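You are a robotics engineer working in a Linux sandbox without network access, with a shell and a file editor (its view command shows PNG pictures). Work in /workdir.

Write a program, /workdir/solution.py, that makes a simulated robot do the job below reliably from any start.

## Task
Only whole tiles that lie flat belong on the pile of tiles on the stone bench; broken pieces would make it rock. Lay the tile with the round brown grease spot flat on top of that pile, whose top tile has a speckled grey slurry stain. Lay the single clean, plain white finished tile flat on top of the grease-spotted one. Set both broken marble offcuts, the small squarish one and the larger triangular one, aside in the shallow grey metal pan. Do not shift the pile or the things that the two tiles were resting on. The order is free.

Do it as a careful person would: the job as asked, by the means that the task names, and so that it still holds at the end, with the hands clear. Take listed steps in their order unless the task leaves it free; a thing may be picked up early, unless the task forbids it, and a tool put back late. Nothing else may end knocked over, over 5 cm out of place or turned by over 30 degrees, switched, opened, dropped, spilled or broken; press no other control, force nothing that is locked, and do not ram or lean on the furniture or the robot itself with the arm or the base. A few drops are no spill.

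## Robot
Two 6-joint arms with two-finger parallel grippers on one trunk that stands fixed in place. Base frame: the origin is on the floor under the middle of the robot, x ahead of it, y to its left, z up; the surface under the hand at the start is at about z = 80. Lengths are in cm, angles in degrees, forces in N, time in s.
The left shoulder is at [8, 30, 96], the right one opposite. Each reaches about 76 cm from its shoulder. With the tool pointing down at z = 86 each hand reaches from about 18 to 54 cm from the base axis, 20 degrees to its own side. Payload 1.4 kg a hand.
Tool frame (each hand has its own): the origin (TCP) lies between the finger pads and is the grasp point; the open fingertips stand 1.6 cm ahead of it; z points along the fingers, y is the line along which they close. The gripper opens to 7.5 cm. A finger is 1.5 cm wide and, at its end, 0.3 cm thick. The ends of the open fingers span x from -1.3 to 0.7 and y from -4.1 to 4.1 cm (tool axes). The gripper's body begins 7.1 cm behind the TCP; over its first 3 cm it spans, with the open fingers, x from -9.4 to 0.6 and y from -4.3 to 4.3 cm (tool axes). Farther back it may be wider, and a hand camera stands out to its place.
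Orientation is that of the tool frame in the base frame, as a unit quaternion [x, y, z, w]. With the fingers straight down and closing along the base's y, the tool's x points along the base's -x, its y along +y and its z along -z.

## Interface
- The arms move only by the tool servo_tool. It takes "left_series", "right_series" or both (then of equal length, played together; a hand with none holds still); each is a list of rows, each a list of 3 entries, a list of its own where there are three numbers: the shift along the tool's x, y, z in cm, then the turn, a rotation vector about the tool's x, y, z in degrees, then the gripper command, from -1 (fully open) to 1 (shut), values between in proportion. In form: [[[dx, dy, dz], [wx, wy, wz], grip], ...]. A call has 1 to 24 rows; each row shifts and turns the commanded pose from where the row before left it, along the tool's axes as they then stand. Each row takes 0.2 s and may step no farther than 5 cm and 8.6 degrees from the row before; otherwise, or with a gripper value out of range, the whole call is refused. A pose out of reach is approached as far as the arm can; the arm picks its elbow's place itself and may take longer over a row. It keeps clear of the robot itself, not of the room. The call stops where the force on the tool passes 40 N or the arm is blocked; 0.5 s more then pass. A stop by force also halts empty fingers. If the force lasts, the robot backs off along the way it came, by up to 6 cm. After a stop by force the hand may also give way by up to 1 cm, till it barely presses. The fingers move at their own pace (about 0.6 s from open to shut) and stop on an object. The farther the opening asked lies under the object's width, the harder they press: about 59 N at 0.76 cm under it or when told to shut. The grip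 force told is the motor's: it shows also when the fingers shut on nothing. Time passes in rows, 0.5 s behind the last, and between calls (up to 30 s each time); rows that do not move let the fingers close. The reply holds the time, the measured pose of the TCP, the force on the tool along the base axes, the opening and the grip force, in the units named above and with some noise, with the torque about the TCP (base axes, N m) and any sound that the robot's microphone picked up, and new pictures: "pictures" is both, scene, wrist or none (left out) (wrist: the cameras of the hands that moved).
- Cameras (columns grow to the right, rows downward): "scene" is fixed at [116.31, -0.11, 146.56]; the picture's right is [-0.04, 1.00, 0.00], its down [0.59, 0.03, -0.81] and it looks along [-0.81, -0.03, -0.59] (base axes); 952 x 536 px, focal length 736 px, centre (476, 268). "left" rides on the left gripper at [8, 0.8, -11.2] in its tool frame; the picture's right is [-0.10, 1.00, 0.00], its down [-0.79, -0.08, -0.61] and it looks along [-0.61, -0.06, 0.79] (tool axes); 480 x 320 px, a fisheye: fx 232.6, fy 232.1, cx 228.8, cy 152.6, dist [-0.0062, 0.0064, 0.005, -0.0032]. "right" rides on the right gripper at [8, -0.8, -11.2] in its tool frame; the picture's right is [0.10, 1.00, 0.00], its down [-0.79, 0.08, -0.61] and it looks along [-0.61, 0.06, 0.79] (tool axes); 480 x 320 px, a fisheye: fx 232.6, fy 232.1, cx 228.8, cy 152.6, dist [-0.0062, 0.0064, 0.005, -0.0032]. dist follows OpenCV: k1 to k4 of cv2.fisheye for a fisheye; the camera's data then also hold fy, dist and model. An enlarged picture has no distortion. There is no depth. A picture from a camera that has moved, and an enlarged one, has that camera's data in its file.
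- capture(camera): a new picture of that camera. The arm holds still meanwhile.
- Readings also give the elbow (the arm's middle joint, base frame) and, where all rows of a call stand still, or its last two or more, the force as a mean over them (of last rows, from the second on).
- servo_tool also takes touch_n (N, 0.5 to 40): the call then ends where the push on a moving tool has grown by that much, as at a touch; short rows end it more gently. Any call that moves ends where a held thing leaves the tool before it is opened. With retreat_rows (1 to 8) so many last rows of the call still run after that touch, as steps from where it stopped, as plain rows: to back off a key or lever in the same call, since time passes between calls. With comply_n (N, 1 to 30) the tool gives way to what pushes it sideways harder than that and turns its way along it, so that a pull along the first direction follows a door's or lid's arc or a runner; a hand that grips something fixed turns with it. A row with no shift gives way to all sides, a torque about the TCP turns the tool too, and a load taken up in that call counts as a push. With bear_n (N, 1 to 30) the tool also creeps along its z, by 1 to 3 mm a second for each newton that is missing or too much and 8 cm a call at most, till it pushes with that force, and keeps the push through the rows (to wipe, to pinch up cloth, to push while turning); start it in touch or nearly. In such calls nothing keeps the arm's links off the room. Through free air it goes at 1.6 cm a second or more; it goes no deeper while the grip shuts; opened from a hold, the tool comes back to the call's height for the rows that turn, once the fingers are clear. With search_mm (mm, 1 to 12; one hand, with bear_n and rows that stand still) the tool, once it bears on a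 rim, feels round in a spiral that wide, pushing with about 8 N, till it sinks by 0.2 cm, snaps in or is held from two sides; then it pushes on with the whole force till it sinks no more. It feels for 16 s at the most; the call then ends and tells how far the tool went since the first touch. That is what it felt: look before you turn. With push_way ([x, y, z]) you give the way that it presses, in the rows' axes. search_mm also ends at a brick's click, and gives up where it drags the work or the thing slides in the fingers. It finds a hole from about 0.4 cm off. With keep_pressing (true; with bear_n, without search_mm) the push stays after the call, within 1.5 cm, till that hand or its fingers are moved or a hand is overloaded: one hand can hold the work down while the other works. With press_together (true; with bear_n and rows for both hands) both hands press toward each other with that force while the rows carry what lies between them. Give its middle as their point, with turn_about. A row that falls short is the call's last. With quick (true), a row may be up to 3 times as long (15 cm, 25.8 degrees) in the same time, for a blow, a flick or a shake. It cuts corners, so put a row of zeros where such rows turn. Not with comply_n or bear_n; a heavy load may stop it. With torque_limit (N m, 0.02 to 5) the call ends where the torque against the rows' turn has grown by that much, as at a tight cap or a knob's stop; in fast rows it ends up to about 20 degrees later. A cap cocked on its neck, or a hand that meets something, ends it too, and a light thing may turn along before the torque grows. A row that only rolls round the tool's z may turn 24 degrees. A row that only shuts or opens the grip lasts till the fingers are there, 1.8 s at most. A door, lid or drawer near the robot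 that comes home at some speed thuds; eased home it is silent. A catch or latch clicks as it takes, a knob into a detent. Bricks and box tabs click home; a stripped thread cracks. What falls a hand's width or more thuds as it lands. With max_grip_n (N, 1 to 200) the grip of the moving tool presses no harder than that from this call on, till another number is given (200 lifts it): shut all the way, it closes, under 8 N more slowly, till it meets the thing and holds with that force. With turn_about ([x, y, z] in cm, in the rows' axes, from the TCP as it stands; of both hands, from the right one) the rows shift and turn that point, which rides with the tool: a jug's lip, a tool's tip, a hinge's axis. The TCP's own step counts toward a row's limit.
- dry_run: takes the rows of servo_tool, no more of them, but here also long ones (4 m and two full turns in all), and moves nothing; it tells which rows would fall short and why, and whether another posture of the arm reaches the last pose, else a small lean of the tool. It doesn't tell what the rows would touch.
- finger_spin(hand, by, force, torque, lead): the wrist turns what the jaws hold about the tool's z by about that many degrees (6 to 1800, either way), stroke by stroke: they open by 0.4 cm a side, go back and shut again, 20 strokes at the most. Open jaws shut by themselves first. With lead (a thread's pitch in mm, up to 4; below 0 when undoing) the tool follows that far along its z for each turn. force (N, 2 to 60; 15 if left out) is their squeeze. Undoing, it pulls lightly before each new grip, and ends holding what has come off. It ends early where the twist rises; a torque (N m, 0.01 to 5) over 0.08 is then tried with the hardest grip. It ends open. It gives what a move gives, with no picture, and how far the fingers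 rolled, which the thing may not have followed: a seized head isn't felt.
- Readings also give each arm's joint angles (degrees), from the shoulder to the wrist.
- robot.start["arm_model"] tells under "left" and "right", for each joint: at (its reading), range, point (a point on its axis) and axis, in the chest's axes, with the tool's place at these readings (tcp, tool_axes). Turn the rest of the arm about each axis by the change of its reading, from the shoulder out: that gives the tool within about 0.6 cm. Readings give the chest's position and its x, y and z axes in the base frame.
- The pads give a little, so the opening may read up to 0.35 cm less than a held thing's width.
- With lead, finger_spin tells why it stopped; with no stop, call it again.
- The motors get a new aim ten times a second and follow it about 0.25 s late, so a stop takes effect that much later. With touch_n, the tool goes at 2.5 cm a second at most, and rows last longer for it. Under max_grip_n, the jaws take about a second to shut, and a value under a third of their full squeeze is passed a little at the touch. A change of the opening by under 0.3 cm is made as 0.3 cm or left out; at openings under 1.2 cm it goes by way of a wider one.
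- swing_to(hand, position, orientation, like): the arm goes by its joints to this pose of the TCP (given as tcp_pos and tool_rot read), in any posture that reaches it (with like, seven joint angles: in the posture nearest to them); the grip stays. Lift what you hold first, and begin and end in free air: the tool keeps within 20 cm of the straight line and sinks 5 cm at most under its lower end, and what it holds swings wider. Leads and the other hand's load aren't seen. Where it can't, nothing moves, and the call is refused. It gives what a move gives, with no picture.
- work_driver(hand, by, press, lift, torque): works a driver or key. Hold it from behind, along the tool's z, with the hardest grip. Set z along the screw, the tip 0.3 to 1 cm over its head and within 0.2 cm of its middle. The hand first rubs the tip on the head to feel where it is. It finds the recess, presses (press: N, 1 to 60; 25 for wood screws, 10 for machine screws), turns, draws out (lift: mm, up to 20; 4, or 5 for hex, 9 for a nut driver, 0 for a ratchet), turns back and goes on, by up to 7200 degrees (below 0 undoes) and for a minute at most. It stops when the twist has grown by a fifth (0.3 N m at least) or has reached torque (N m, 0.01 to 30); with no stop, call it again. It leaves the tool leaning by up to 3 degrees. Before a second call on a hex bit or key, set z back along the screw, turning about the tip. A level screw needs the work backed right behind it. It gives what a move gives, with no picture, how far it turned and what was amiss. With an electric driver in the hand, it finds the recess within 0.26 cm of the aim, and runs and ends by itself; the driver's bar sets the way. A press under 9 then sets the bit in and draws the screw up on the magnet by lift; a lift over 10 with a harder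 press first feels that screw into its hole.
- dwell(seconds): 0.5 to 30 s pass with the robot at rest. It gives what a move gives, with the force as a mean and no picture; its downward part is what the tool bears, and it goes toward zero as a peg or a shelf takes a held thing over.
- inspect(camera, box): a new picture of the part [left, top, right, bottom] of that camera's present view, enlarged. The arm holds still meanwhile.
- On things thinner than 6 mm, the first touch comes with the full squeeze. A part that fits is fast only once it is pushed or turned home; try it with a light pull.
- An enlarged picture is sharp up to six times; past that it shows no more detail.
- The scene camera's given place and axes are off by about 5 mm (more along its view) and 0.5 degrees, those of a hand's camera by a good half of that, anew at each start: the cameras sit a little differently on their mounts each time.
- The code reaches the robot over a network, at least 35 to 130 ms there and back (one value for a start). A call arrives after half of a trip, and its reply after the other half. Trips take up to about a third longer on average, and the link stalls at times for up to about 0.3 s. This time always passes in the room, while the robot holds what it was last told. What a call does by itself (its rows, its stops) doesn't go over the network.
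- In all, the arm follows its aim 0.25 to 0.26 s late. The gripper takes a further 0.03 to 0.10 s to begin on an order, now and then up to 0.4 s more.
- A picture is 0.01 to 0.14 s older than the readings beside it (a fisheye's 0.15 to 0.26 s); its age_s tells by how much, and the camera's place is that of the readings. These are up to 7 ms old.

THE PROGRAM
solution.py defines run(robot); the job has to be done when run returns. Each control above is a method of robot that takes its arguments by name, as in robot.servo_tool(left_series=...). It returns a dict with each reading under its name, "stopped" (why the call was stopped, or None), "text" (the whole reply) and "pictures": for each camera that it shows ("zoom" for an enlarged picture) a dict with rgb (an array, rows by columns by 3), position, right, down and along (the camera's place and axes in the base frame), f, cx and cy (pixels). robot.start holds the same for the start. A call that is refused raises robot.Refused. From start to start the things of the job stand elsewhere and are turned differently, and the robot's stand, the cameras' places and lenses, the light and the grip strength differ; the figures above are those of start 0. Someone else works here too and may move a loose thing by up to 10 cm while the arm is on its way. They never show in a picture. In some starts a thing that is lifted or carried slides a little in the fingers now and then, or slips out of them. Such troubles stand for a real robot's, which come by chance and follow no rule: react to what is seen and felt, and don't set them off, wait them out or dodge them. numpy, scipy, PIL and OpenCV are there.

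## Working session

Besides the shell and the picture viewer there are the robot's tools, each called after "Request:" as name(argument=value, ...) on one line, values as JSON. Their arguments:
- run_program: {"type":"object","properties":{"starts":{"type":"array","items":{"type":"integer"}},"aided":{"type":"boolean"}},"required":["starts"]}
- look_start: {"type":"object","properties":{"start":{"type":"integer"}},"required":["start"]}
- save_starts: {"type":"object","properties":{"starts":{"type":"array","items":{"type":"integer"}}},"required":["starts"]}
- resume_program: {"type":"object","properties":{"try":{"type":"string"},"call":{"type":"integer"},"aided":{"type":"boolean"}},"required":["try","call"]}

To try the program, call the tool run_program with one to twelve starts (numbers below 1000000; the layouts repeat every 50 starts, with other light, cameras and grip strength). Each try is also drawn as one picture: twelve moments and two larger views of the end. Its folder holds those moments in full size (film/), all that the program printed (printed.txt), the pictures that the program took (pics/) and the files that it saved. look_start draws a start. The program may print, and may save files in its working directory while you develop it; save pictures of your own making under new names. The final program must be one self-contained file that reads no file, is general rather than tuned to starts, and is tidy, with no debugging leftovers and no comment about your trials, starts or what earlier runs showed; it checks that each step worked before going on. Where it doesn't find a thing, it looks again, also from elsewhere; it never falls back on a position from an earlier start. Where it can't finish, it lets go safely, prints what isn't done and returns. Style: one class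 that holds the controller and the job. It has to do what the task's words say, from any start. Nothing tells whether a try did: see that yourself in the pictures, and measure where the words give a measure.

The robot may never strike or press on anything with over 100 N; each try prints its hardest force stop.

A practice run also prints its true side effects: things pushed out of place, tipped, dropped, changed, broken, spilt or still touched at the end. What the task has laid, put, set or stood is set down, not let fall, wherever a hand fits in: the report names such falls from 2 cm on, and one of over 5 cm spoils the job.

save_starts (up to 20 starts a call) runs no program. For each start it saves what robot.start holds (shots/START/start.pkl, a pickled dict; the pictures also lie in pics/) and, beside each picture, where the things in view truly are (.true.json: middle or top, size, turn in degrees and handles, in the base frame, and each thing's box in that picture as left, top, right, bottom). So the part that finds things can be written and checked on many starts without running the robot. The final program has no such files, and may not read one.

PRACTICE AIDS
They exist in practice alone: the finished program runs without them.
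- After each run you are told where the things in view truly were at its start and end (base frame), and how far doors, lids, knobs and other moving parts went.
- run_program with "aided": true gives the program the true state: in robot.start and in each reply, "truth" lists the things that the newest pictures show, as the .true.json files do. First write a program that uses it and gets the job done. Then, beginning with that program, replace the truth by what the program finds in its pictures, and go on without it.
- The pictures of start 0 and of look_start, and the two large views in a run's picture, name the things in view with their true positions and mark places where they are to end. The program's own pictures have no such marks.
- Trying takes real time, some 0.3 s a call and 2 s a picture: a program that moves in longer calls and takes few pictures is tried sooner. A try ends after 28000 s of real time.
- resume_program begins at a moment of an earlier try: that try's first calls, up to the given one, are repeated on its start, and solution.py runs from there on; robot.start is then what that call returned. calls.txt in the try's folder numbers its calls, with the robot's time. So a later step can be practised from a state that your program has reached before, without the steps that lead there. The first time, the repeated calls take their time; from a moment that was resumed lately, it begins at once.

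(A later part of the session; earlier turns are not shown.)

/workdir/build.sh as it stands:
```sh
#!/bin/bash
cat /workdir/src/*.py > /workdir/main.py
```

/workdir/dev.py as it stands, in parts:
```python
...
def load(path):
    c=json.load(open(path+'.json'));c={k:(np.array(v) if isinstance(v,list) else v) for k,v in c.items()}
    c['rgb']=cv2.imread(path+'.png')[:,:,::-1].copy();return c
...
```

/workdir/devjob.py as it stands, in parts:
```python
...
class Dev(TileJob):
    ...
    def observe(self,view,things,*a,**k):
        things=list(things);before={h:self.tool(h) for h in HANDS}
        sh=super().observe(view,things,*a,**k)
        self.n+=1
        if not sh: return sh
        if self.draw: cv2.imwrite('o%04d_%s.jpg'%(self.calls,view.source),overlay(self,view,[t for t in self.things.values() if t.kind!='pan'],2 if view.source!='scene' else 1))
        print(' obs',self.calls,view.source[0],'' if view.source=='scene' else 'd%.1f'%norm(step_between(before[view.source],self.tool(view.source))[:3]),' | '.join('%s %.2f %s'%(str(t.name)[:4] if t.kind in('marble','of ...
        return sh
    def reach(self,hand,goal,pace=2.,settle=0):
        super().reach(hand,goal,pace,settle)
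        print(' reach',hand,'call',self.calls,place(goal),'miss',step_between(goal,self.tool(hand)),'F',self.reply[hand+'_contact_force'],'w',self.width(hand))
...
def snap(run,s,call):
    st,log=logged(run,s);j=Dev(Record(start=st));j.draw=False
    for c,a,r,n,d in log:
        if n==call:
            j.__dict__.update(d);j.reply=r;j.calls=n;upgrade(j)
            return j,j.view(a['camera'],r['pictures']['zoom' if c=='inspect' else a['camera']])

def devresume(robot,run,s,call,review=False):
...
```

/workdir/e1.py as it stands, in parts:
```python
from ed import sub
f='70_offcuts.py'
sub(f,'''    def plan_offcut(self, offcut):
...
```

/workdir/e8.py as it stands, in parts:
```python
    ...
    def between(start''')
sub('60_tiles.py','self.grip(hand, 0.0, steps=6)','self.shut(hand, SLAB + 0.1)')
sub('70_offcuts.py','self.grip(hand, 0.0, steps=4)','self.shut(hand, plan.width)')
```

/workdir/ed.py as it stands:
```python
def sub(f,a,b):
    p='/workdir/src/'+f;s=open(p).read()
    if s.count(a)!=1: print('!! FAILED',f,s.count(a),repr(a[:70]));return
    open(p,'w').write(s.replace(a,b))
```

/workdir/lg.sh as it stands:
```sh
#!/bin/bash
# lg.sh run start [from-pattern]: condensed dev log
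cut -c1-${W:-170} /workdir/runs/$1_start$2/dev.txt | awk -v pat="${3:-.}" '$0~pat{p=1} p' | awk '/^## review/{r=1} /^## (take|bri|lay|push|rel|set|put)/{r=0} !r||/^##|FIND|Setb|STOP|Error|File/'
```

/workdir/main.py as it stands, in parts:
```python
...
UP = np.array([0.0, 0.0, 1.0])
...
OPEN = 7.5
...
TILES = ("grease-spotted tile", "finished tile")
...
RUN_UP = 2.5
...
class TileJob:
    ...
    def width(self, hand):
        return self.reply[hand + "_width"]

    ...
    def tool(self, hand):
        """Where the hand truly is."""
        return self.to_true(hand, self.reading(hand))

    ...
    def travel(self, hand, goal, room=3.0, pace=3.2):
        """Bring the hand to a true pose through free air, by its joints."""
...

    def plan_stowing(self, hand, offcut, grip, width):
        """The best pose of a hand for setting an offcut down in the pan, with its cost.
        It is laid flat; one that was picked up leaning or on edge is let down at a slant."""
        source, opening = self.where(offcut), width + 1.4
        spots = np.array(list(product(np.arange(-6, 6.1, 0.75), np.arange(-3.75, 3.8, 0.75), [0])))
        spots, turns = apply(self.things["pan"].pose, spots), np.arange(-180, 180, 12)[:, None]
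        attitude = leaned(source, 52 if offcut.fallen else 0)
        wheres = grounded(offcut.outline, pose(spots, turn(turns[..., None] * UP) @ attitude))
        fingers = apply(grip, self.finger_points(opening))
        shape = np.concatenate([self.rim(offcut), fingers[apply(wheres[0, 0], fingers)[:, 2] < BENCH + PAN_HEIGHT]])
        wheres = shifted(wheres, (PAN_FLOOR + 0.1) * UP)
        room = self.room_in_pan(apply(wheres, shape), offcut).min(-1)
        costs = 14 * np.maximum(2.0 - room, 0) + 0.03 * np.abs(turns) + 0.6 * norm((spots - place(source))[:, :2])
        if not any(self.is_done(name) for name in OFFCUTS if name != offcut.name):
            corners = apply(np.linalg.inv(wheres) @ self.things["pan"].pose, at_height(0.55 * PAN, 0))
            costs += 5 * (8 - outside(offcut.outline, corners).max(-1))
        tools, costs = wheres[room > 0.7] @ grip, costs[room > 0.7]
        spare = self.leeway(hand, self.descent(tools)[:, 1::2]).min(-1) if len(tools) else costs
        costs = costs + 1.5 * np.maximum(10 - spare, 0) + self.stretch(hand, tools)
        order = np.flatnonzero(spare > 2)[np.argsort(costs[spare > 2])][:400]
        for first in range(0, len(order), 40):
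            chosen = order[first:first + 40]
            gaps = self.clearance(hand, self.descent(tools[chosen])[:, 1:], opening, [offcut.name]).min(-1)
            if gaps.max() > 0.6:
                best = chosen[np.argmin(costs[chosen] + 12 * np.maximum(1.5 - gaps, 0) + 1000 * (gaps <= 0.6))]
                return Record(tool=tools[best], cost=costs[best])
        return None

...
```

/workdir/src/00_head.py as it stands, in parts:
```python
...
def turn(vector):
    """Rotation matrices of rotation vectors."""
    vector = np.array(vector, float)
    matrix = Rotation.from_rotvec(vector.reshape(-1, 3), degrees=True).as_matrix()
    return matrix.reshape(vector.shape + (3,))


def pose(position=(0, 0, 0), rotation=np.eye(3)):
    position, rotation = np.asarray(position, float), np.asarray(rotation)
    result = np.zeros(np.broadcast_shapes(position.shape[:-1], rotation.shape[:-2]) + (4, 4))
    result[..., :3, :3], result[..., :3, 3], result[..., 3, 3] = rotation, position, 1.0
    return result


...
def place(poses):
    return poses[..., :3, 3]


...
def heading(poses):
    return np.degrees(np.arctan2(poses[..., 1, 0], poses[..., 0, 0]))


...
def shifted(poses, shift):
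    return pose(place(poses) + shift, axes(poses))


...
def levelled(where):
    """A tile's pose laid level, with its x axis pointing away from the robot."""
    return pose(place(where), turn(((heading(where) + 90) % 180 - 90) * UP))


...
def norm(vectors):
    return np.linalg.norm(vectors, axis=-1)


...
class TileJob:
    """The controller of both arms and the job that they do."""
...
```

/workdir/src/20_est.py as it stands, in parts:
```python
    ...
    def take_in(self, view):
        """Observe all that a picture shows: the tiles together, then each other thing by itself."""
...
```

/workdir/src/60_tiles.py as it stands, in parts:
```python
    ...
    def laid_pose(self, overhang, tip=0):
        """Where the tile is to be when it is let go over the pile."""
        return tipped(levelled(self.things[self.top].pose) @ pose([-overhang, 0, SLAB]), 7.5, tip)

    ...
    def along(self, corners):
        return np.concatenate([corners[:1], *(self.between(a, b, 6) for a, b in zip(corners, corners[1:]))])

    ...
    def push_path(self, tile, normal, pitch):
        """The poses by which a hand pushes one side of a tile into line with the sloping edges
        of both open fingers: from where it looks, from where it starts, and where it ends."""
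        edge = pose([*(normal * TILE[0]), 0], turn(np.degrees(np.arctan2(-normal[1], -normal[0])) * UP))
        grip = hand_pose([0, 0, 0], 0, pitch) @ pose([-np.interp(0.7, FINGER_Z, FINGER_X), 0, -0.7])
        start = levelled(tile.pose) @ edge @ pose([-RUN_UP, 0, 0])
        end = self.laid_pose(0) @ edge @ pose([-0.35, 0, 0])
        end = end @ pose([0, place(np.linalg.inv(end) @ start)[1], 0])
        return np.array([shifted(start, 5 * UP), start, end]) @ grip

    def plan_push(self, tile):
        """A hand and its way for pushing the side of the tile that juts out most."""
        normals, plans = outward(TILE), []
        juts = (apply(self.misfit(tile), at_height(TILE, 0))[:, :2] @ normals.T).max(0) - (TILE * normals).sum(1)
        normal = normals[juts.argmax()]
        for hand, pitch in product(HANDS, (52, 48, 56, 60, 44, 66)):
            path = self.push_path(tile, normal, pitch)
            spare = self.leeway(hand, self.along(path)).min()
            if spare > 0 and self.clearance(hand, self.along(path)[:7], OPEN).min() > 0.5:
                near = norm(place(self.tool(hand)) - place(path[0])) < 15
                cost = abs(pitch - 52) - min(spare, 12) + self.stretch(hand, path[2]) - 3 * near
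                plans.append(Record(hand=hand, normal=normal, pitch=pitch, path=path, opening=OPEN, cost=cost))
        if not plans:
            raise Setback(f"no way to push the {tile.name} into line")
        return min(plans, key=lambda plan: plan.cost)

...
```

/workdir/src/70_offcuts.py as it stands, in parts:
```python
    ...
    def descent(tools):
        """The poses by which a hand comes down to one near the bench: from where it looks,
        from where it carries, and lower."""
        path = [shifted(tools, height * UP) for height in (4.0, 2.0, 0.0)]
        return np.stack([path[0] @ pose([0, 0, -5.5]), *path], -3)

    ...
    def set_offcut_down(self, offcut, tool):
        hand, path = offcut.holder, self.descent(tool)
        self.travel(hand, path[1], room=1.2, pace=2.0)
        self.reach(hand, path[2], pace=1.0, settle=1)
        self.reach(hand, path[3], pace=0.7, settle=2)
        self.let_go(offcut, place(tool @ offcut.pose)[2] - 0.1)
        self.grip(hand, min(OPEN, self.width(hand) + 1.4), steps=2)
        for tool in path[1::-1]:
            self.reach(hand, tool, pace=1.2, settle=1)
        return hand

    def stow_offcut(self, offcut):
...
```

```bash
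cd /workdir; W=150 ./lg.sh 033 107 'call 197' | grep -v "^ obs.*\(rack\|wheel\|tria\)" | grep -v "^ grip" | head -120; echo; W=150 ./lg.sh 030 37 | grep -A6 -B6 "FIND.* 97 " | head -40
```

```text
 reach right call 197 [46.3  10.58 91.52] miss [ 0.01  0.12  0.09 -0.05  0.15  0.03] F [3.8, 6.5, -4.3] w 4.52
 reach right call 198 [44.81 10.62 91.71] miss [ 0.02  0.03 -0.1  -0.27  0.09  0.09] F [1.9, 4.5, -3.0] w 4.52
 reach right call 199 [44.81 10.62 99.71] miss [ 0.03 -0.34 -0.24  0.1  -0.04 -0.15] F [1.2, 0.5, -2.8] w 4.52
 obs 200 s  grea 0.97 [ 0.04 -0.36 -0.19]/-0.6
## push_tile 200 t=265 ['grease-spotted tile']
 reach right call 202 [44.21  5.66 96.4 ] miss [-0.3  -0.1  -0.55 -0.74  0.54  0.01] F [-5.7, -7.9, -2.6] w 7.49
 obs 203 r d0.2 grea 0.83 [ 0.06 -0.38 -0.17]/-0.6 | fini 1.00 [ 0.28 -0.24 -0.17]/-0.6
 reach right call 205 [44.24  5.61 91.46] miss [ 0.03  0.03  0.07  0.09  0.07 -0.09] F [0.7, 3.0, 1.4] w 7.49
 obs 206 r d0.3 grea 0.98 [ 0.08 -0.42 -0.12]/-0.6 | fini 0.94 [ 0.28 -0.24 -0.18]/-0.6
 reach right call 207 [45.61  5.67 91.28] miss [ 0.02 -0.   -0.06  0.17 -0.36  0.07] F [-5.1, -5.2, -0.5] w 7.49
 reach right call 208 [46.98  5.64 91.33] miss [-0.2  -0.02  0.01 -0.27  0.45  0.15] F [-5.5, -6.2, -0.2] w 7.49
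 reach right call 209 [48.36  5.61 91.37] miss [-0.61  0.07 -0.04 -0.5   1.38  0.66] F [-7.4, -5.2, -1.0] w 7.49
 reach right call 211 [49.74  5.58 91.42] miss [ 0.12  0.09  0.01  0.51 -0.34 -0.29] F [3.1, 4.0, 2.0] w 7.49
 reach right call 212 [44.24  5.61 91.46] miss [ 0.42 -0.16 -0.38 -0.14  0.09 -0.51] F [6.4, 7.7, 0.7] w 7.49
 reach right call 213 [44.24  5.61 96.46] miss [ 0.09 -0.12  0.11 -0.15 -0.31 -0.13] F [-1.3, -2.6, -1.9] w 7.49
 obs 214 s  grea 0.77 [ 0.32 -0.45 -0.2 ]/-1.1
## push_tile 214 t=281 ['grease-spotted tile']
Setback: no way to push the grease-spotted tile into line
## review 215 t=282 []
FIND pan 242 9 True [ 0.45 -0.55  0.  ]/0.0
## bring 242 t=311 ['small offcut']
## take_offcut 242 t=311 ['small offcut']
 reach left call 244 [37.93 -2.73 91.63] miss [ 0.01  0.1  -0.31  0.32  0.28 -0.04] F [5.5, -6.8, 2.7] w 5.1
 obs 245 l d0.1 grea 0.80 [ 0.05 -0.41 -0.26]/-1.1 | pile 0.89 [ 0.07 -0.43 -0.25]/-0.6
 obs 245 l d0.0 smal 0.94 [-0.21 -0.24 -0.23]/-0.5 tilt 91.8/90
 reach left call 247 [38.82 -3.2  86.23] miss [-0.06  0.06 -0.04  0.07  0.02 -0.08] F [-6.2, 5.1, -0.9] w 5.1
 obs 248 l d0.1 grea 0.85 [ 0.06 -0.41 -0.26]/-1.1 | pile 1.00 [ 0.07 -0.43 -0.24]/-0.6
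 obs 248 l d0.1 smal 0.85 [-0.22 -0.25 -0.23]/-0.5 tilt 91.8/90
 reach left call 251 [38.82 -3.21 84.23] miss [-0.23  0.01 -0.24  0.15  0.48 -0.17] F [-4.7, 5.5, -3.2] w 5.1
 obs 252 l d0.2 grea 0.74 [ 0.06 -0.41 -0.26]/-1.1 | pile 0.94 [ 0.08 -0.44 -0.23]/-0.6
 obs 252 l d0.2 smal 0.85 [-0.22 -0.25 -0.22]/-0.4 tilt 91.7/90
 reach left call 255 [38.81 -3.21 82.23] miss [ 0.02  0.06  0.01  0.28 -0.    0.06] F [-8.6, 7.9, -0.6] w 5.1
 obs 256 l d0.0 grea 0.96 [ 0.06 -0.41 -0.26]/-1.1 | pile 0.76 [ 0.07 -0.44 -0.23]/-0.6
 obs 256 l d0.0 smal 0.75 [-0.22 -0.25 -0.23]/-0.5 tilt 91.7/90
 reach left call 258 [38.81 -3.21 82.22] miss [0.15 0.21 0.15 0.38 0.14 0.17] F [-5.0, 4.6, -1.5] w 5.1
 reach left call 259 [38.65 -3.46 81.98] miss [-0.19 -0.06 -0.25 -0.12  0.06  0.03] F [3.5, -2.8, 0.0] w 5.1
 reach left call 268 [38.35 -3.5  85.66] miss [ 0.01  0.02  0.1  -0.03 -0.13 -0.14] F [-3.4, 3.6, -1.1] w 0.91
 obs 269 l d0.1 grea 0.73 [ 0.06 -0.41 -0.26]/-1.1 | pile 1.00 [ 0.07 -0.44 -0.23]/-0.6
 obs 269 l d0.1 smal 0.94 [-0.32 -0.11 -0.2 ]/0.1 tilt 92.2/92
 reach left call 271 [ 45.5  -14.58  86.07] miss [ 0.12 -0.27 -0.08 -0.37 -0.36  0.01] F [-8.5, 7.2, 0.9] w 0.91
 obs 272 l d0.0 smal 1.00 [-0.59 -0.28 -0.02]/0.6 tilt 128.4/128
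FIND confirm pan 273 True [-0.95 -0.35  0.  ]/0.0
## set_offcut_down 273 t=346 ['small offcut']
 reach left call 275 [39.52 -2.25 85.75] miss [-0.05 -0.02  0.01  0.08  0.06  0.13] F [-4.0, 4.5, -1.4] w 0.91
 reach left call 277 [39.52 -2.25 83.75] miss [-0.03  0.01 -0.21  0.18 -0.1  -0.22] F [0.6, -0.8, -0.5] w 0.91
 reach left call 280 [39.52 -2.25 81.75] miss [-0.03  0.02  0.22 -0.05 -0.02 -0.02] F [0.0, -1.4, 3.7] w 0.91
 reach left call 284 [39.52 -2.25 85.75] miss [ 0.03  0.02 -0.06  0.12  0.16  0.01] F [1.8, -1.6, -0.6] w 2.31
 reach left call 286 [38.78 -1.62 91.16] miss [ 0.03  0.06  0.28 -0.45 -0.51 -0.02] F [8.3, -7.7, 2.5] w 2.31
Setback: the small offcut needs another grip to go into the pan
## review 287 t=363 []
FIND pan 312 9 True [-0.8  -0.05  0.  ]/0.0
FIND slab 312 4 0.253 [40.11 -2.13 81.24] [ 0.58  0.81 -0.01]
FIND small offcut 312 9 True [-0.18 -0.23 -0.15]/-1.7 tilt 90.4/90
## bring 312 t=387 ['grease-spotted tile']
 obs 313 s  grea 0.79 [ 0.1  -0.41 -0.26]/-1.1
## push_tile 313 t=387 ['grease-spotted tile']
Setback: no way to push the grease-spotted tile into line
## review 314 t=402 []
FIND pan 339 9 True [-0.55 -0.05  0.  ]/0.0
## bring 339 t=424 ['small offcut']
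## take_offcut 339 t=424 ['small offcut']
 reach right call 341 [38.94 -1.76 91.6 ] miss [ 0.16  0.06  0.19  0.22 -0.19 -0.16] F [3.0, 1.9, 2.0] w 5.1
 obs 342 r d0.1 grea 0.81 [ 0.09 -0.4  -0.25]/-1.1 | fini 0.50 [ 0.21 -0.26 -0.15]/-0.6 | pile 0.25 [ 0.06 -0.43 -0.23]/-0.6
 obs 342 r d0.0 smal 0.91 [-0.15 -0.29 -0.28]/-1.4 tilt 91.1/90
 reach right call 344 [39.8  -2.16 86.18] miss [ 0.12  0.01 -0.12  0.05 -0.23  0.31] F [2.5, 2.7, 0.4] w 5.1
 obs 345 r d0.1 grea 0.98 [ 0.09 -0.4  -0.25]/-1.1 | pile 0.00 [ 0.06 -0.43 -0.23]/-0.6
 obs 345 r d0.0 smal 0.94 [-0.15 -0.29 -0.28]/-1.2 tilt 91.2/90
 reach right call 347 [39.8  -2.16 84.18] miss [-0.03 -0.02 -0.   -0.23 -0.13  0.16] F [1.8, 1.9, 1.8] w 5.1
 obs 348 r d0.0 grea 0.98 [ 0.09 -0.4  -0.25]/-1.1 | pile 0.00 [ 0.06 -0.43 -0.23]/-0.6
 obs 348 r d0.1 smal 1.00 [-0.15 -0.29 -0.27]/-1.1 tilt 91.1/90
 reach right call 352 [39.8  -2.16 82.19] miss [-0.24 -0.12 -0.22 -0.41  0.39  0.33] F [4.6, 2.9, -0.3] w 5.1
 obs 353 r d0.0 grea 0.61 [ 0.09 -0.4  -0.25]/-1.1 | pile 0.20 [ 0.06 -0.43 -0.23]/-0.6
 obs 353 r d0.0 smal 1.00 [-0.15 -0.29 -0.27]/-1.0 tilt 91.0/90
 reach right call 355 [39.79 -2.16 82.19] miss [-0.09  0.08  0.08 -0.11 -0.   -0.04] F [5.5, 4.2, -2.2] w 5.1
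 reach right call 356 [39.62 -2.41 81.95] miss [-0.13  0.01  0.03  0.17  0.18  0.21] F [3.8, 3.2, -0.5] w 5.1
 reach right call 365 [39.5  -2.45 85.82] miss [ 0.01  0.12  0.14  0.11 -0.04  0.12] F [4.8, 4.7, 0.0] w 0.91
 obs 366 r d0.1 grea 1.00 [ 0.09 -0.4  -0.25]/-1.2 | pile 0.00 [ 0.06 -0.43 -0.23]/-0.6
 obs 366 r d0.0 smal 0.94 [-0.27 -0.09 -0.22]/0.1 tilt 91.2/91
 reach right call 368 [ 38.67 -12.89  86.14] miss [-0.18 -0.21 -0.07 -0.63  0.16 -0.31] F [1.9, 2.1, 1.1] w 0.91
 obs 369 r d0.0 smal 0.89 [-0.45 -0.01 -0.  ]/-0.1 tilt 127.5/128
FIND confirm pan 370 True [-0.75  0.55  0.  ]/1.5
## set_offcut_down 370 t=459 ['small offcut']
 reach right call 372 [ 38.18 -13.1   86.19] miss [ 0.02 -0.02 -0.1   0.2  -0.28  0.08] F [3.5, 3.8, -0.1] w 0.91
 reach right call 374 [ 38.18 -13.1   84.19] miss [-0.07 -0.08 -0.04 -0.2   0.1   0.16] F [-3.9, -4.0, 0.8] w 0.91
 reach right call 377 [ 38.18 -13.1   82.19] miss [ 0.04 -0.16  0.13 -0.55 -0.14  0.22] F [-1.2, -2.7, 4.4] w 0.91
 reach right call 381 [ 38.18 -13.1   86.19] miss [ 0.05  0.06  0.1   0.57 -0.14 -0.29] F [2.4, 1.9, -1.7] w 2.31
 reach right call 383 [37.12 -9.77 90.43] miss [-0.11  0.03 -0.    0.38 -0.29  0.07] F [-3.3, -3.6, -0.8] w 2.31
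 obs 384 r d0.0 smal 0.17 [-0.49  1.05 -1.09]/-2.9 tilt 0.0/90
 obs 384 r d0.0 smal 0.28 [-0.49  1.05 -1.09]/-2.9 tilt 0.0/90
 obs 385 s  smal 0.22 [-0.49  1.05 -1.09]/-2.9 tilt 0.0/90
Setback: the small offcut is not where it was
## review 386 t=474 []
FIND pan 413 9 True [ 0.45 -0.3   0.  ]/0.0
FIND slab 413 4 0.203 [ 38.47 -14.23  81.42] [-0.14  0.98  0.11]
FIND small offcut 413 9 True [-0.46 -0.22 -0.43]/3.5 tilt 83.7/90
## bring 413 t=502 ['grease-spotted tile']
 obs 414 s  grea 0.79 [ 0.08 -0.42 -0.24]/-1.1
## bring 414 t=502 ['finished tile']
## take_tile 414 t=502 ['finished tile']
 reach left call 416 [ 45.76  23.78 101.85] miss [-0.05  0.03  0.21 -0.11 -0.37  0.14] F [3.7, -1.8, 0.0] w 5.41
 obs 417 l d0.2 grea 0.62 [ 0.08 -0.43 -0.24]/-1.1 | fini 0.80 [ 0.21 -0.26 -0.15]/-0.7
 reach left call 420 [45.76 23.77 93.85] miss [-0.03 -0.06  0.22 -0.09 -0.55 -0.42] F [0.2, -0.5, -2.7] w 5.41
 obs 421 l d0.4 grea 0.85 [ 0.08 -0.43 -0.24]/-1.1 | fini 0.91 [ 0.21 -0.26 -0.15]/-0.7
 reach left call 422 [47.34 23.74 94.22] miss [ 0.01 -0.16 -0.26  0.13  0.82  0.11] F [-4.3, 0.0, 4.7] w 5.41
 reach left call 423 [48.8  23.73 94.03] miss [0.05 0.   0.07 0.01 0.04 0.13] F [-2.9, 0.4, 2.5] w 5.41
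 reach left call 425 [50.26 23.71 93.85] miss [-0.   -0.03 -0.1   0.17 -0.11 -0.15] F [1.5, 0.0, -1.4] w 5.41
 obs 426 l d0.2 grea 0.88 [ 0.08 -0.43 -0.24]/-1.1 | fini 0.91 [ 0.21 -0.26 -0.15]/-0.7
 bear left call 435 1.0 moved [-0.03  0.04 -0.11 -0.02  0.26 -0.04] F [-2.7, 0.4, -1.0] 41.9
## lay_tile 435 t=547 ['finished tile']
 reach left call 437 [50.14 23.66 97.36] miss [ 0.05 -0.07 -0.03 -0.21  0.09 -0.45] F [3.5, -1.7, -7.2] w 0.99
 obs 438 s  fini 0.90 [ 0.29 -0.8  -0.08]/-0.6 tilt 6.2/5
 obs 439 l d0.0 fini 0.67 [ 0.27 -0.82 -0.13]/-0.6 tilt 6.2/5
 reach left call 441 [48.96  2.6  97.25] miss [ 0.03  0.08 -0.27  0.38  0.17  0.17] F [-4.2, 3.8, -2.0] w 0.99
 obs 442 s  fini 0.73 [ 0.   -0.78 -0.12]/-1.8 tilt 1.2/3
 obs 443 l d0.2 grea 0.78 [ 0.08 -0.43 -0.24]/-1.1
 obs 443 l d0.0 fini 0.58 [-0.05 -0.92 -0.01]/-1.9 tilt 1.4/3
 reach left call 444 [48.96  2.06 93.79] miss [-0.04  0.04  0.05  0.03 -0.14  0.03] F [-4.3, 6.4, 0.2] w 0.99
 obs 445 s  fini 0.82 [ 0.06 -0.65 -0.22]/0.1 tilt 1.7/3
 obs 446 l d0.0 grea 0.42 [ 0.08 -0.43 -0.24]/-1.1
 obs 446 l d0.0 fini 0.65 [ 0.07 -0.66 -0.2 ]/0.1 tilt 1.7/3

 obs 86 r d0.2 grea 0.62 [-0.26 -0.42 -0.29]/-0.1 | pile 1.00 [-0.2  -0.32 -0.31]/-0.2
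 obs 86 r d0.0 smal 0.36 [-0.2  -0.71 -0.13]/1.0
FIND confirm pan 87 False [-0.75 -0.65  0.  ]/0.0
 reach left call 89 [ 46.17  21.01 108.  ] miss [ 0.05  0.03 -0.15 -0.12  0.1  -0.05] F [-2.2, -0.1, -1.2] w 7.49
 reach left call 92 [ 35.54  28.1  101.  ] miss [ 0.01  0.06  0.04 -0.16  0.22  0.13] F [-7.1, 0.3, -3.2] w 7.49
 reach left call 95 [ 28.21  45.16 102.  ] miss [ 0.   -0.03  0.01  0.1  -0.1  -0.  ] F [2.6, 1.9, 1.0] w 7.49
FIND pan 97 4 True [-0.75 -0.15  0.  ]/0.0
## set_offcut_down 97 t=144 ['small offcut']
 reach right call 99 [42.52 -5.72 86.31] miss [-0.22 -0.04 -0.   -0.04  0.19 -0.15] F [-4.9, -2.9, 0.4] w 3.53
 reach right call 101 [42.52 -5.72 84.31] miss [-0.04  0.05 -0.13 -0.13  0.11  0.01] F [3.2, 3.1, -0.8] w 3.53
 reach right call 102 [42.52 -5.72 82.31] miss [ 0.01  0.    0.11  0.27  0.02 -0.16] F [-1.3, -1.3, 1.0] w 3.53
 grip right call 104 4.93 -> 4.93 0.0 moved [ 0.02 -0.01 -0.02  0.01 -0.02  0.24] F [-1.2, -0.3, 1.8]
 reach right call 106 [42.52 -5.72 86.31] miss [ 0.04 -0.06  0.01  0.06  0.1  -0.24] F [0.9, 0.8, -1.4] w 4.93
```

```bash
cd /workdir && W=150 ./lg.sh 033 107 '## lay_tile' | grep -v "^ obs.*\(rack\|wheel\|tria\)" | head -30; cat > r4.py <<'EOF'
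from devjob import *
import glob
out=[]
for f in sorted(glob.glob('runs/0[1-3]*/log.pkl'),reverse=True):
    try: st,log=pickle.load(open(f,'rb'))
    except Exception: continue
    prev=None
    for c,a,r,n,d in log:
        T=d.get('T',{})
        if c!='inspect': continue
        for k,b in zip(TILES,('pile',TILES[0])):
            t=d['things'].get(k)
            if t is not None and t.holder is None and k in T and b in T and k not in d.get('stacked',[]):
                o=np.array(T[k]['centre'])-T[b]['centre']
                if abs(o[1])<3 and abs(o[0])<7 and abs(o[2]-1)<.3: out.append((f.split('/')[1],k[:4],n,*o[:2],T[k]['yaw']-T[b]['yaw']))
import itertools
L=[]
for key,g in itertools.groupby(out,lambda x:x[:2]):
    g=list(g);L.append((*g[0][3:],*g[-1][3:],len(g)))
    if abs(g[0][4])>.65 or len(g)>2 or norm(np.array(g[-1][3:5]))>.9: print(key,[tuple(np.round(x[3:],1).tolist()) for x in g])
L=np.array(L);print(len(L),'mean',L.mean(0),'sd',L.std(0))
EOF
timeout 300 python r4.py
```

```text
## lay_tile 169 t=236 ['grease-spotted tile']
 reach right call 171 [ 52.11 -10.9   94.35] miss [ 0.04  0.13 -0.31 -0.07  0.9   0.34] F [3.8, 3.3, -7.6] w 0.99
 obs 172 s  grea 0.93 [ 0.04 -0.71  0.2 ]/-0.8 tilt 6.4/5
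 obs 173 r d0.0 grea 0.64 [-0.01 -0.65  0.02]/-0.8 tilt 6.3/5
 reach right call 175 [49.31  9.77 94.41] miss [-0.07  0.04  0.09  0.27 -0.07 -0.27] F [2.3, 1.9, -4.9] w 0.99
 obs 176 s  grea 0.89 [ 0.37 -1.02  0.48]/-0.2 tilt 0.6/3
 obs 177 r d0.0 pile 0.36 [ 0.07 -0.27 -0.26]/-0.5
 obs 177 r d0.0 grea 0.67 [ 0.36 -1.02  0.46]/-0.2 tilt 0.6/3
 reach right call 180 [49.31 10.38 92.2 ] miss [-0.07  0.03 -0.02 -0.2   0.29 -0.14] F [0.5, -0.3, -3.4] w 0.99
 obs 181 s  grea 1.00 [ 0.44 -1.22  0.72]/-0.9 tilt 0.5/3
 obs 182 r d0.0 pile 0.00 [ 0.06 -0.27 -0.27]/-0.5
 obs 182 r d0.0 grea 0.65 [ 0.44 -1.24  0.73]/-0.9 tilt 0.6/3
 reach right call 186 [49.3  10.56 90.91] miss [ 0.    0.1   0.8   1.47 -1.07 -0.03] F [0.2, 1.0, 2.1] w 0.99
## release_tile 186 t=251 ['grease-spotted tile', np.float64(91.7343821154666), np.float64(0.0)]
 bear right call 187 0.0 moved [-0.13 -0.09 -0.32  0.21  0.08  0.46] F [3.7, 5.3, 4.1] 48.3
 grip right call 188 1.6 -> 1.64 3.6 moved [-0.07 -0.08 -0.3  -0.06  0.18  0.17] F [1.6, 2.3, 4.6]
 reach right call 189 [49.31 10.66 91.71] miss [-0.07 -0.34 -0.49 -1.23  0.8  -0.41] F [-2.3, -3.3, 5.8] w 1.64
 grip right call 190 2.258486469314468 -> 2.26 1.6 moved [-0.03 -0.03 -0.3  -0.58  0.32 -0.46] F [-2.3, -4.1, 5.7]
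 reach right call 191 [49.31 10.66 91.71] miss [-0.08 -0.22 -0.63 -1.34  1.01 -0.76] F [-3.7, -6.9, 3.1] w 2.24
 grip right call 192 3.187975707547833 -> 3.22 0.0 moved [ 0.   -0.    0.13  0.34 -0.35  0.01] F [0.3, 0.3, -0.4]
 reach right call 193 [49.31 10.66 91.71] miss [ 0.03 -0.   -0.61 -1.34  0.82  0.16] F [0.3, 0.8, 0.3] w 3.22
 grip right call 194 4.5 -> 4.52 0.0 moved [-0.01  0.02 -0.16 -0.35  0.22 -0.12] F [-1.7, -2.3, 1.1]
 reach right call 195 [49.31 10.66 91.71] miss [-0.04 -0.17 -0.56 -0.77  0.36  0.05] F [2.2, 6.1, -3.4] w 4.52
 reach right call 196 [47.78 10.53 91.33] miss [-0.14  0.07 -0.96 -0.34  0.4   0.27] F [4.8, 7.2, -5.5] w 4.52
 reach right call 197 [46.3  10.58 91.52] miss [ 0.01  0.12  0.09 -0.05  0.15  0.03] F [3.8, 6.5, -4.3] w 4.52
 reach right call 198 [44.81 10.62 91.71] miss [ 0.02  0.03 -0.1  -0.27  0.09  0.09] F [1.9, 4.5, -3.0] w 4.52
 reach right call 199 [44.81 10.62 99.71] miss [ 0.03 -0.34 -0.24  0.1  -0.04 -0.15] F [1.2, 0.5, -2.8] w 4.52
 obs 200 s  grea 0.97 [ 0.04 -0.36 -0.19]/-0.6
## push_tile 200 t=265 ['grease-spotted tile']
 reach right call 202 [44.21  5.66 96.4 ] miss [-0.3  -0.1  -0.55 -0.74  0.54  0.01] F [-5.7, -7.9, -2.6] w 7.49
('033_start107', 'grea') [(-3.3, 1.1, 1.0), (-0.3, 1.1, 1.0), (-0.3, 1.1, 1.0), (-0.3, 1.1, 1.0), (-0.3, 1.1, 1.0)]
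('032_start107', 'grea') [(-3.5, -0.1, 0.0), (-3.5, -0.1, 0.0), (-3.5, -0.1, 0.0), (-3.5, -0.1, 0.0), (-3.5, -0.1, 0.0), (-3.5, -0.1, 0.0), (-3.5, -0.1, 0.0), (-3.5, -0.1, 0.0), (-3.5, -0.1, 0.0)]
24 mean [-3.38  0.14  0.21 -0.53  0.13  0.    2.42] sd [0.3  0.26 0.58 0.65 0.27 0.58 1.5 ]
```

```bash
cd /workdir && python - <<'EOF'
from ed import sub
sub('60_tiles.py','''        """The poses by which a hand pushes one side of a tile into line with the sloping edges
        of both open fingers: from where it looks, from where it starts, and where it ends."""
''','''        """The poses by which a hand pushes one side of a tile into line: from where it looks, from
        where it starts, and where it ends.  An end is pushed with the sloping edges of both open
        fingers, a flank with the back of one."""
''')
sub('60_tiles.py','''        start = levelled(tile.pose) @ edge @ pose([-RUN_UP, 0, 0])
''','''        if normal[1]:
            grip = pose([-OPEN / 2 - 0.5, 1.6 * normal[1], 0], turn(90 * normal[1] * UP)) @ grip
        start = levelled(tile.pose) @ edge @ pose([-RUN_UP, 0, 0])
''')
sub('70_offcuts.py','''        hand, path = offcut.holder, self.descent(tool)
        self.travel(hand, path[1], room=1.2, pace=2.0)
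''','''        """Lower an offcut and let it go; the finger under a slanting one is drawn out lengthwise."""
        hand, path = offcut.holder, self.descent(tool)
        retreat = [tool @ pose([0, 0, -4]) if offcut.fallen else path[1], path[0]]
        self.travel(hand, path[1], room=1.2, pace=2.0)
''')
sub('70_offcuts.py','''        for tool in path[1::-1]:
            self.reach(hand, tool, pace=1.2, settle=1)
        return hand
''','''        for tool in retreat:
            self.reach(hand, tool, pace=1.2, settle=1)
''')
EOF
./build.sh; cat > r5.py <<'EOF'
from devjob import *
j,v=snap(33,107,214);t=j.things[TILES[0]];j.observe(v,[t]);p0=t.pose.copy();pl=j.things['pile'].pose.copy()
for dx,dy in product((-5,0,5),(-5,0,5)):
  j.things['pile'].pose=shifted(pl,[dx,dy,0]);o=[]
  for k in('finished tile','finished tile support','grease-spotted tile support'):
    j.things[k].p0=getattr(j.things[k],'p0',j.things[k].pose);j.things[k].pose=shifted(j.things[k].p0,[dx,dy,0])
  for off in(1.3,-1.3):
    t.pose=j.laid_pose(0.3)@pose([0,off,0])
    try: p=j.plan_push(t);o.append((p.hand,p.pitch,place(p.path[2])-place(j.laid_pose(0)),p.path[2][:3,2]))
    except Setback as e: o.append('none')
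  print(dx,dy,*o)
EOF
timeout 100 python r5.py; cat > solution.py <<'EOF'
import sys;sys.path.insert(0,'/workdir')
from devjob import *
def run(robot): devresume(robot,33,107,214)
EOF
```

```text
 obs 214 s  grea 0.78 [ 0.32 -0.45 -0.21]/-1.1
-5 -5 none ('right', 52, array([ -0.34, -10.6 ,  -0.31]), array([ 0.62, -0.01, -0.79]))
-5 0 none ('right', 52, array([ -0.34, -10.6 ,  -0.31]), array([ 0.62, -0.01, -0.79]))
-5 5 none ('right', 52, array([ -0.34, -10.6 ,  -0.31]), array([ 0.62, -0.01, -0.79]))
0 -5 none ('right', 52, array([ -0.34, -10.6 ,  -0.31]), array([ 0.62, -0.01, -0.79]))
0 0 none ('right', 52, array([ -0.34, -10.6 ,  -0.31]), array([ 0.62, -0.01, -0.79]))
0 5 none ('right', 48, array([ -0.32, -10.6 ,  -0.42]), array([ 0.67, -0.01, -0.74]))
5 -5 none ('right', 48, array([ -0.32, -10.6 ,  -0.42]), array([ 0.67, -0.01, -0.74]))
5 0 none ('right', 44, array([ -0.28, -10.6 ,  -0.52]), array([ 0.72, -0.01, -0.69]))
5 5 none none
```

```bash
cd /workdir && python - <<'EOF'
from ed import sub
sub('60_tiles.py','''pose([-OPEN / 2 - 0.5, 1.6''','''pose([-NARROW / 2 - 0.5, 1.6''')
sub('60_tiles.py','''        normal = normals[juts.argmax()]
''','''        normal = normals[juts.argmax()]
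        opening = NARROW if normal[1] else OPEN
''')
sub('60_tiles.py','''self.along(path)[:7], OPEN).min()''','''self.along(path)[:7], opening).min()''')
sub('60_tiles.py','''path=path, opening=OPEN, cost=cost''','''path=path, opening=opening, cost=cost''')
sub('60_tiles.py','''(52, 48, 56, 60, 44, 66)''','''(52, 48, 56, 60, 44, 66, 40)''')
EOF
sed -i 's/\bRAKE\b/NARROW/g' src/*.py; ./build.sh; timeout 100 python r5.py
```

```text
 obs 214 s  grea 0.78 [ 0.32 -0.45 -0.21]/-1.1
-5 -5 ('left', 52, array([-0.16,  7.55, -0.31]), array([ 0.62, -0.01, -0.79])) ('right', 52, array([-0.31, -7.55, -0.31]), array([ 0.62, -0.01, -0.79]))
-5 0 ('left', 52, array([-0.16,  7.55, -0.31]), array([ 0.62, -0.01, -0.79])) ('right', 52, array([-0.31, -7.55, -0.31]), array([ 0.62, -0.01, -0.79]))
-5 5 ('left', 52, array([-0.16,  7.55, -0.31]), array([ 0.62, -0.01, -0.79])) ('right', 52, array([-0.31, -7.55, -0.31]), array([ 0.62, -0.01, -0.79]))
0 -5 ('left', 52, array([-0.16,  7.55, -0.31]), array([ 0.62, -0.01, -0.79])) ('right', 52, array([-0.31, -7.55, -0.31]), array([ 0.62, -0.01, -0.79]))
0 0 ('left', 52, array([-0.16,  7.55, -0.31]), array([ 0.62, -0.01, -0.79])) ('right', 52, array([-0.31, -7.55, -0.31]), array([ 0.62, -0.01, -0.79]))
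0 5 ('left', 52, array([-0.16,  7.55, -0.31]), array([ 0.62, -0.01, -0.79])) ('right', 44, array([-0.25, -7.55, -0.52]), array([ 0.72, -0.01, -0.69]))
5 -5 ('left', 40, array([-0.06,  7.55, -0.62]), array([ 0.77, -0.01, -0.64])) ('right', 44, array([-0.25, -7.55, -0.52]), array([ 0.72, -0.01, -0.69]))
5 0 ('left', 44, array([-0.1 ,  7.55, -0.52]), array([ 0.72, -0.01, -0.69])) ('right', 40, array([-0.21, -7.55, -0.62]), array([ 0.77, -0.01, -0.64]))
5 5 ('left', 48, array([-0.13,  7.55, -0.42]), array([ 0.67, -0.01, -0.74])) none
```

Request:
resume_program(try="runs/033_start107", call=98, aided=true)

```text
start 107: the program ran to its end; ended at 569 s after 361 calls; force stops 0; side effects: none; picture: runs/034_start107/film.png
truly, at the start (base frame, cm): grease-spotted tile middle [58.5, -15.2, 87.5], turned 90.0 degrees; slurry-stained tile middle [59.0, 5.0, 90.5], turned 90.0 degrees; finished tile middle [56.4, 27.5, 93.0], turned 90.0 degrees; marble offcut middle [45.1, -3.6, 80.5], turned 164.0 degrees; settling pan middle [41.8, -17.2, 81.1], turned 171.0 degrees; marble offcut middle [39.4, -35.2, 80.5], turned 50.0 degrees; drying rack middle [59.0, -20.0, 83.5], turned 90.0 degrees; spare polishing wheel middle [56.5, 27.9, 86.2], turned 90.0 degrees; batch card middle [68.0, -53.0, 80.1], turned -90.0 degrees; raw tile middle [59.0, 5.0, 88.5], turned 90.0 degrees; raw tile middle [59.0, 5.0, 89.5], turned 90.0 degrees; raw tile middle [59.0, 5.0, 87.5], turned 90.0 degrees; raw tile middle [59.0, 5.0, 84.5], turned 90.0 degrees; raw tile middle [59.0, 5.0, 83.5], turned 90.0 degrees; raw tile middle [59.0, 5.0, 82.5], turned 90.0 degrees; raw tile middle [59.0, 5.0, 81.5], turned 90.0 degrees
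truly, at the end (base frame, cm): grease-spotted tile middle [58.9, 5.6, 91.4], turned 90.0 degrees; slurry-stained tile middle [59.2, 5.0, 90.5], turned 90.0 degrees; finished tile middle [58.4, 6.2, 92.4], turned 90.0 degrees; marble offcut middle [39.5, -13.2, 80.9], turned 33.0 degrees; settling pan middle [41.8, -17.2, 81.1], turned 171.0 degrees; marble offcut middle [40.8, -17.6, 80.9], turned 87.0 degrees; spare polishing wheel middle [56.5, 27.9, 86.3], turned 90.0 degrees; drying rack middle [59.0, -20.0, 83.5], turned 90.0 degrees; batch card middle [68.0, -53.0, 80.1], turned -90.0 degrees
truly, parts that move: green belt button slides from 0 (shut) to 5 (open) mm: -0 at the start, -0 to -0 on the way, -0 at the end
Setback: the grease-spotted tile is not on the pile
Setback: the small offcut needs another grip to go into the pan
   STOPPED 391 stopped in row 2 (left hand): the held thing left the tool; the commanded pose is now the measured one
Setback: the small offcut needs another grip to go into the pan
Done.
END calls 575 t=569 cpu 77
```

```bash
cd /workdir && sed -n '95,100p;212,216p' runs/033_start107/calls.txt | cut -c1-100; wc -l runs/033_start107/calls.txt
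```

```text
95 138.2 s servo_tool
96 138.3 s capture
97 139.7 s servo_tool
98 140.4 s servo_tool
99 141.2 s servo_tool
100 141.2 s capture
212 278.4 s servo_tool
213 279.5 s servo_tool
214 280.7 s servo_tool
215 280.7 s inspect
216 281.9 s dwell
505 runs/033_start107/calls.txt
```

Request:
resume_program(try="runs/033_start107", call=215, aided=true)

```text
start 107: the program ran to its end; ended at 544 s after 228 calls; force stops 0; side effects: none; picture: runs/035_start107/film.png
truly, at the start (base frame, cm): grease-spotted tile middle [58.5, -15.2, 87.5], turned 90.0 degrees; slurry-stained tile middle [59.0, 5.0, 90.5], turned 90.0 degrees; finished tile middle [56.4, 27.5, 93.0], turned 90.0 degrees; marble offcut middle [45.1, -3.6, 80.5], turned 164.0 degrees; settling pan middle [41.8, -17.2, 81.1], turned 171.0 degrees; marble offcut middle [39.4, -35.2, 80.5], turned 50.0 degrees; drying rack middle [59.0, -20.0, 83.5], turned 90.0 degrees; spare polishing wheel middle [56.5, 27.9, 86.2], turned 90.0 degrees; batch card middle [68.0, -53.0, 80.1], turned -90.0 degrees; raw tile middle [59.0, 5.0, 88.5], turned 90.0 degrees; raw tile middle [59.0, 5.0, 89.5], turned 90.0 degrees; raw tile middle [59.0, 5.0, 87.5], turned 90.0 degrees; raw tile middle [59.0, 5.0, 84.5], turned 90.0 degrees; raw tile middle [59.0, 5.0, 83.5], turned 90.0 degrees; raw tile middle [59.0, 5.0, 82.5], turned 90.0 degrees; raw tile middle [59.0, 5.0, 81.5], turned 90.0 degrees
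truly, at the end (base frame, cm): grease-spotted tile middle [58.8, 5.4, 91.4], turned 90.0 degrees; slurry-stained tile middle [59.1, 4.9, 90.4], turned 90.0 degrees; finished tile middle [58.5, 5.9, 92.4], turned 90.0 degrees; marble offcut middle [39.0, -13.3, 80.9], turned -172.0 degrees; settling pan middle [41.8, -17.2, 81.1], turned 171.0 degrees; marble offcut middle [40.8, -17.6, 80.9], turned 87.0 degrees; spare polishing wheel middle [56.5, 27.9, 86.3], turned 90.0 degrees; drying rack middle [59.0, -20.0, 83.5], turned 90.0 degrees
Setback: the small offcut needs another grip to go into the pan
Done.
END calls 442 t=544 cpu 41
```

```bash
cd /workdir; W=150 ./lg.sh 034 107 | grep -v "^ obs.*\(rack\|wheel\|tria\|grea\|fini\)" | grep -B9 "another grip" | cut -c1-130; grep -B14 -A1 "## set_offcut" runs/034_start107/dev.txt | grep "smal\|FIND\|grip\|##" | cut -c1-130
```

```text
 reach right call 265 [43.94 -3.03 85.55] miss [ 0.14  0.12  0.29  0.3  -0.27  0.22] F [2.2, -0.3, -0.3] w 2.68
 obs 266 r d0.0 smal 0.62 [-0.17  0.12 -0.1 ]/-2.3 tilt 1.7/0
## set_offcut_down 266 t=205 ['small offcut']
 reach right call 268 [37.09  0.36 85.55] miss [ 0.05  0.02  0.19  0.13 -0.29  0.26] F [-0.6, -3.3, -1.2] w 2.68
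 reach right call 270 [37.09  0.36 83.55] miss [ 0.1   0.12  0.13 -0.16 -0.03  0.04] F [-3.3, -6.2, -0.2] w 2.68
 reach right call 273 [37.09  0.36 81.55] miss [-0.03 -0.09  0.    0.19  0.07 -0.34] F [-2.4, -1.8, 0.7] w 2.68
 grip right call 275 4.08 -> 4.08 0.1 moved [-0.02  0.05  0.02 -0.07  0.1  -0.15] F [-2.3, -1.7, 0.5]
 reach right call 277 [37.09  0.36 85.55] miss [-0.07  0.05  0.21  0.12 -0.05  0.24] F [0.8, 1.3, -2.1] w 4.08
 reach right call 279 [33.9   0.55 90.02] miss [-0.   -0.16 -0.07 -0.13  0.04 -0.05] F [-1.2, -2.1, -1.5] w 4.08
Setback: the small offcut needs another grip to go into the pan
--
 reach right call 466 [37.61 -0.15 85.51] miss [ 0.03  0.02  0.12  0.11 -0.03 -0.36] F [5.4, 3.9, -0.4] w 2.6
 obs 467 r d0.0 smal 0.92 [ 0.05  0.12 -0.29]/-1.0 tilt 2.7/0
## set_offcut_down 467 t=441 ['small offcut']
 reach right call 469 [37.78  0.05 85.61] miss [-0.1  -0.1  -0.26 -0.32  0.71 -0.12] F [-9.1, -6.4, -1.4] w 2.6
 reach right call 471 [37.78  0.05 83.61] miss [ 0.   -0.13  0.08 -0.2  -0.1  -0.12] F [-2.0, -0.3, -0.1] w 2.6
 reach right call 474 [37.78  0.05 81.61] miss [-0.26 -0.08 -0.04 -0.35  0.49  0.22] F [4.4, 3.1, -2.2] w 2.6
 grip right call 476 4.0 -> 3.98 0.1 moved [-0.01 -0.1  -0.07 -0.22  0.14 -0.22] F [3.6, 2.8, -0.4]
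 reach right call 478 [37.78  0.05 85.61] miss [-0.05  0.11  0.18  0.25 -0.24  0.2 ] F [9.4, 6.8, 0.1] w 3.98
 reach right call 480 [38.03 -0.06 91.1 ] miss [-0.07 -0.02  0.05 -0.16  0.15 -0.37] F [-8.8, -7.1, -2.6] w 3.98
Setback: the small offcut needs another grip to go into the pan
 obs 256 r d0.0 smal 0.47 [-0.31  0.12 -0.06]/-1.6
 grip right call 262 2.8851520550412917 -> 2.91 0.1 moved [ 0.02  0.12 -0.11 -0.01 -0.15  0.  ] F [-0.9, -2.6, 1.6]
 grip right call 263 0.0 -> 2.68 50.2 moved [ 0.   -0.02 -0.01 -0.   -0.11  0.  ] F [-0.6, -1.9, 1.7]
 obs 266 r d0.0 smal 0.62 [-0.17  0.12 -0.1 ]/-2.3 tilt 1.7/0
## set_offcut_down 266 t=205 ['small offcut']
 obs 456 r d0.0 smal 0.93 [-0.14  0.05 -0.12]/-0.7
 grip right call 463 2.8499999992234333 -> 2.81 1.0 moved [ 0.    0.12 -0.01  0.09 -0.13  0.  ] F [3.0, 1.5, 3.3]
 grip right call 464 0.0 -> 2.6 49.9 moved [-0.03 -0.   -0.01  0.    0.    0.11] F [-2.3, -3.3, 1.8]
 obs 467 r d0.0 smal 0.92 [ 0.05  0.12 -0.29]/-1.0 tilt 2.7/0
## set_offcut_down 467 t=441 ['small offcut']
 grip right call 527 3.616931318403403 -> 3.61 1.4 moved [-0.11 -0.09 -0.17 -0.38  0.42  0.03] F [-2.1, -2.2, 0.2]
 grip right call 528 0.0 -> 3.54 47.4 moved [-0.    0.    0.    0.01  0.16  0.01] F [-2.0, -1.8, 1.3]
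 obs 531 r d0.0 smal 0.36 [-0.06  0.26  0.04]/-0.9
 obs 534 r d0.0 smal 0.86 [-0.2  -0.19 -0.1 ]/-1.8 tilt 3.5/1
FIND confirm pan 535 True [-0.95 -0.15  0.  ]/0.0
## set_offcut_down 535 t=524 ['small offcut']
```

```bash
cd /workdir && grep -B12 "another grip" runs/035_start107/dev.txt | grep "smal\|FIND\|##" | cut -c1-110; grep -B6 "## set_off" runs/035_start107/dev.txt | cut -c1-110 | head -8; cat > r6.py <<'EOF'
from devjob import *
import inspect,textwrap,main
src=textwrap.dedent(inspect.getsource(TileJob.plan_stowing))
def variant(**r):
    s=src
    for a,b in r.values(): assert a in s,a; s=s.replace(a,b)
    d={};exec(s,vars(main),d);return d['plan_stowing']
V={'base':variant(),'room.4':variant(a=('room > 0.7','room > 0.4')),'gap.3':variant(a=('> 0.6','> 0.3'),b=('<= 0.6','<= 0.3')),'spare0':variant(a=('spare > 2','spare > 0.5')),'all':variant(a=('[:400]','')),
 'fine':variant(a=('-180, 180, 12','-180, 180, 6'),b=('[:400]','[:1600]'))}
for run,c in eval(sys.argv[1]):
    j,v=snap(run,107,c);j.take_in(v);t=j.things['small offcut'];h=t.holder
    print(run,c,h,'pan',place(j.things['pan'].pose),heading(j.things['pan'].pose),'tool z',j.tool(h)[:3,2])
    for k,f in V.items():
        r=f(j,h,t,np.linalg.inv(t.pose),j.width(h));print('  ',k,r and (round(r.cost),place(r.tool),r.tool[:3,2]))
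EOF
timeout 300 python r6.py "[(34,266),(34,467),(33,273)]" | grep -v "^ obs"
```

```text
 obs 327 r d0.0 smal 0.88 [-0.51 -0.08  0.26]/-0.1 tilt 126.8/128
FIND confirm pan 328 True [-0.75 -1.    0.  ]/0.0
## set_offcut_down 328 t=407 ['small offcut']
Setback: the small offcut needs another grip to go into the pan
 obs 324 r d0.0 smal 1.00 [-0.19 -0.24 -0.21]/-1.6 tilt 90.4/90
 reach right call 326 [ 38.66 -12.51  86.33] miss [-0.02 -0.04 -0.09  0.11  0.12 -0.05] F [2.1, 1.1, 1.3] w 0.
 obs 327 r d0.0 rack 0.94 [-0.09 -0.88 -0.06]/-0.1
 obs 327 r d0.1 tria 0.78 [ 0.54 -0.64 -0.18]/-0.6
 obs 327 r d0.0 smal 0.88 [-0.51 -0.08  0.26]/-0.1 tilt 126.8/128
FIND confirm pan 328 True [-0.75 -1.    0.  ]/0.0
## set_offcut_down 328 t=407 ['small offcut']
--
34 266 right pan [ 41.  -17.5  82.2] 81.0 tool z [ 0.6  -0.03 -0.8 ]
   base None
   room.4 (26, array([ 37.71, -12.98,  81.91]), array([ 0.58, -0.03, -0.82]))
   gap.3 None
   spare0 None
   all None
   fine (23, array([ 37.75, -12.89,  81.91]), array([ 0.57, -0.09, -0.82]))
34 467 right pan [ 41.  -17.5  82.2] 78.0 tool z [-0. -0. -1.]
   base None
   room.4 (27, array([ 38.67, -13.07,  82.03]), array([-0.03,  0.04, -1.  ]))
   gap.3 (25, array([ 38.82, -12.34,  82.03]), array([-0.03,  0.04, -1.  ]))
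   spare0 None
   all None
   fine (26, array([ 38.68, -13.06,  82.03]), array([-0.03,  0.04, -1.  ]))
33 273 left pan [ 42.25 -17.75  82.2 ] 81.0 tool z [ 0.21 -0.59 -0.78]
   base None
   room.4 (25, array([ 45.19, -16.78,  82.06]), array([ 0.21, -0.59, -0.78]))
   gap.3 (20, array([ 45.54, -14.55,  82.06]), array([ 0.21, -0.59, -0.78]))
   spare0 None
   all None
   fine None
```

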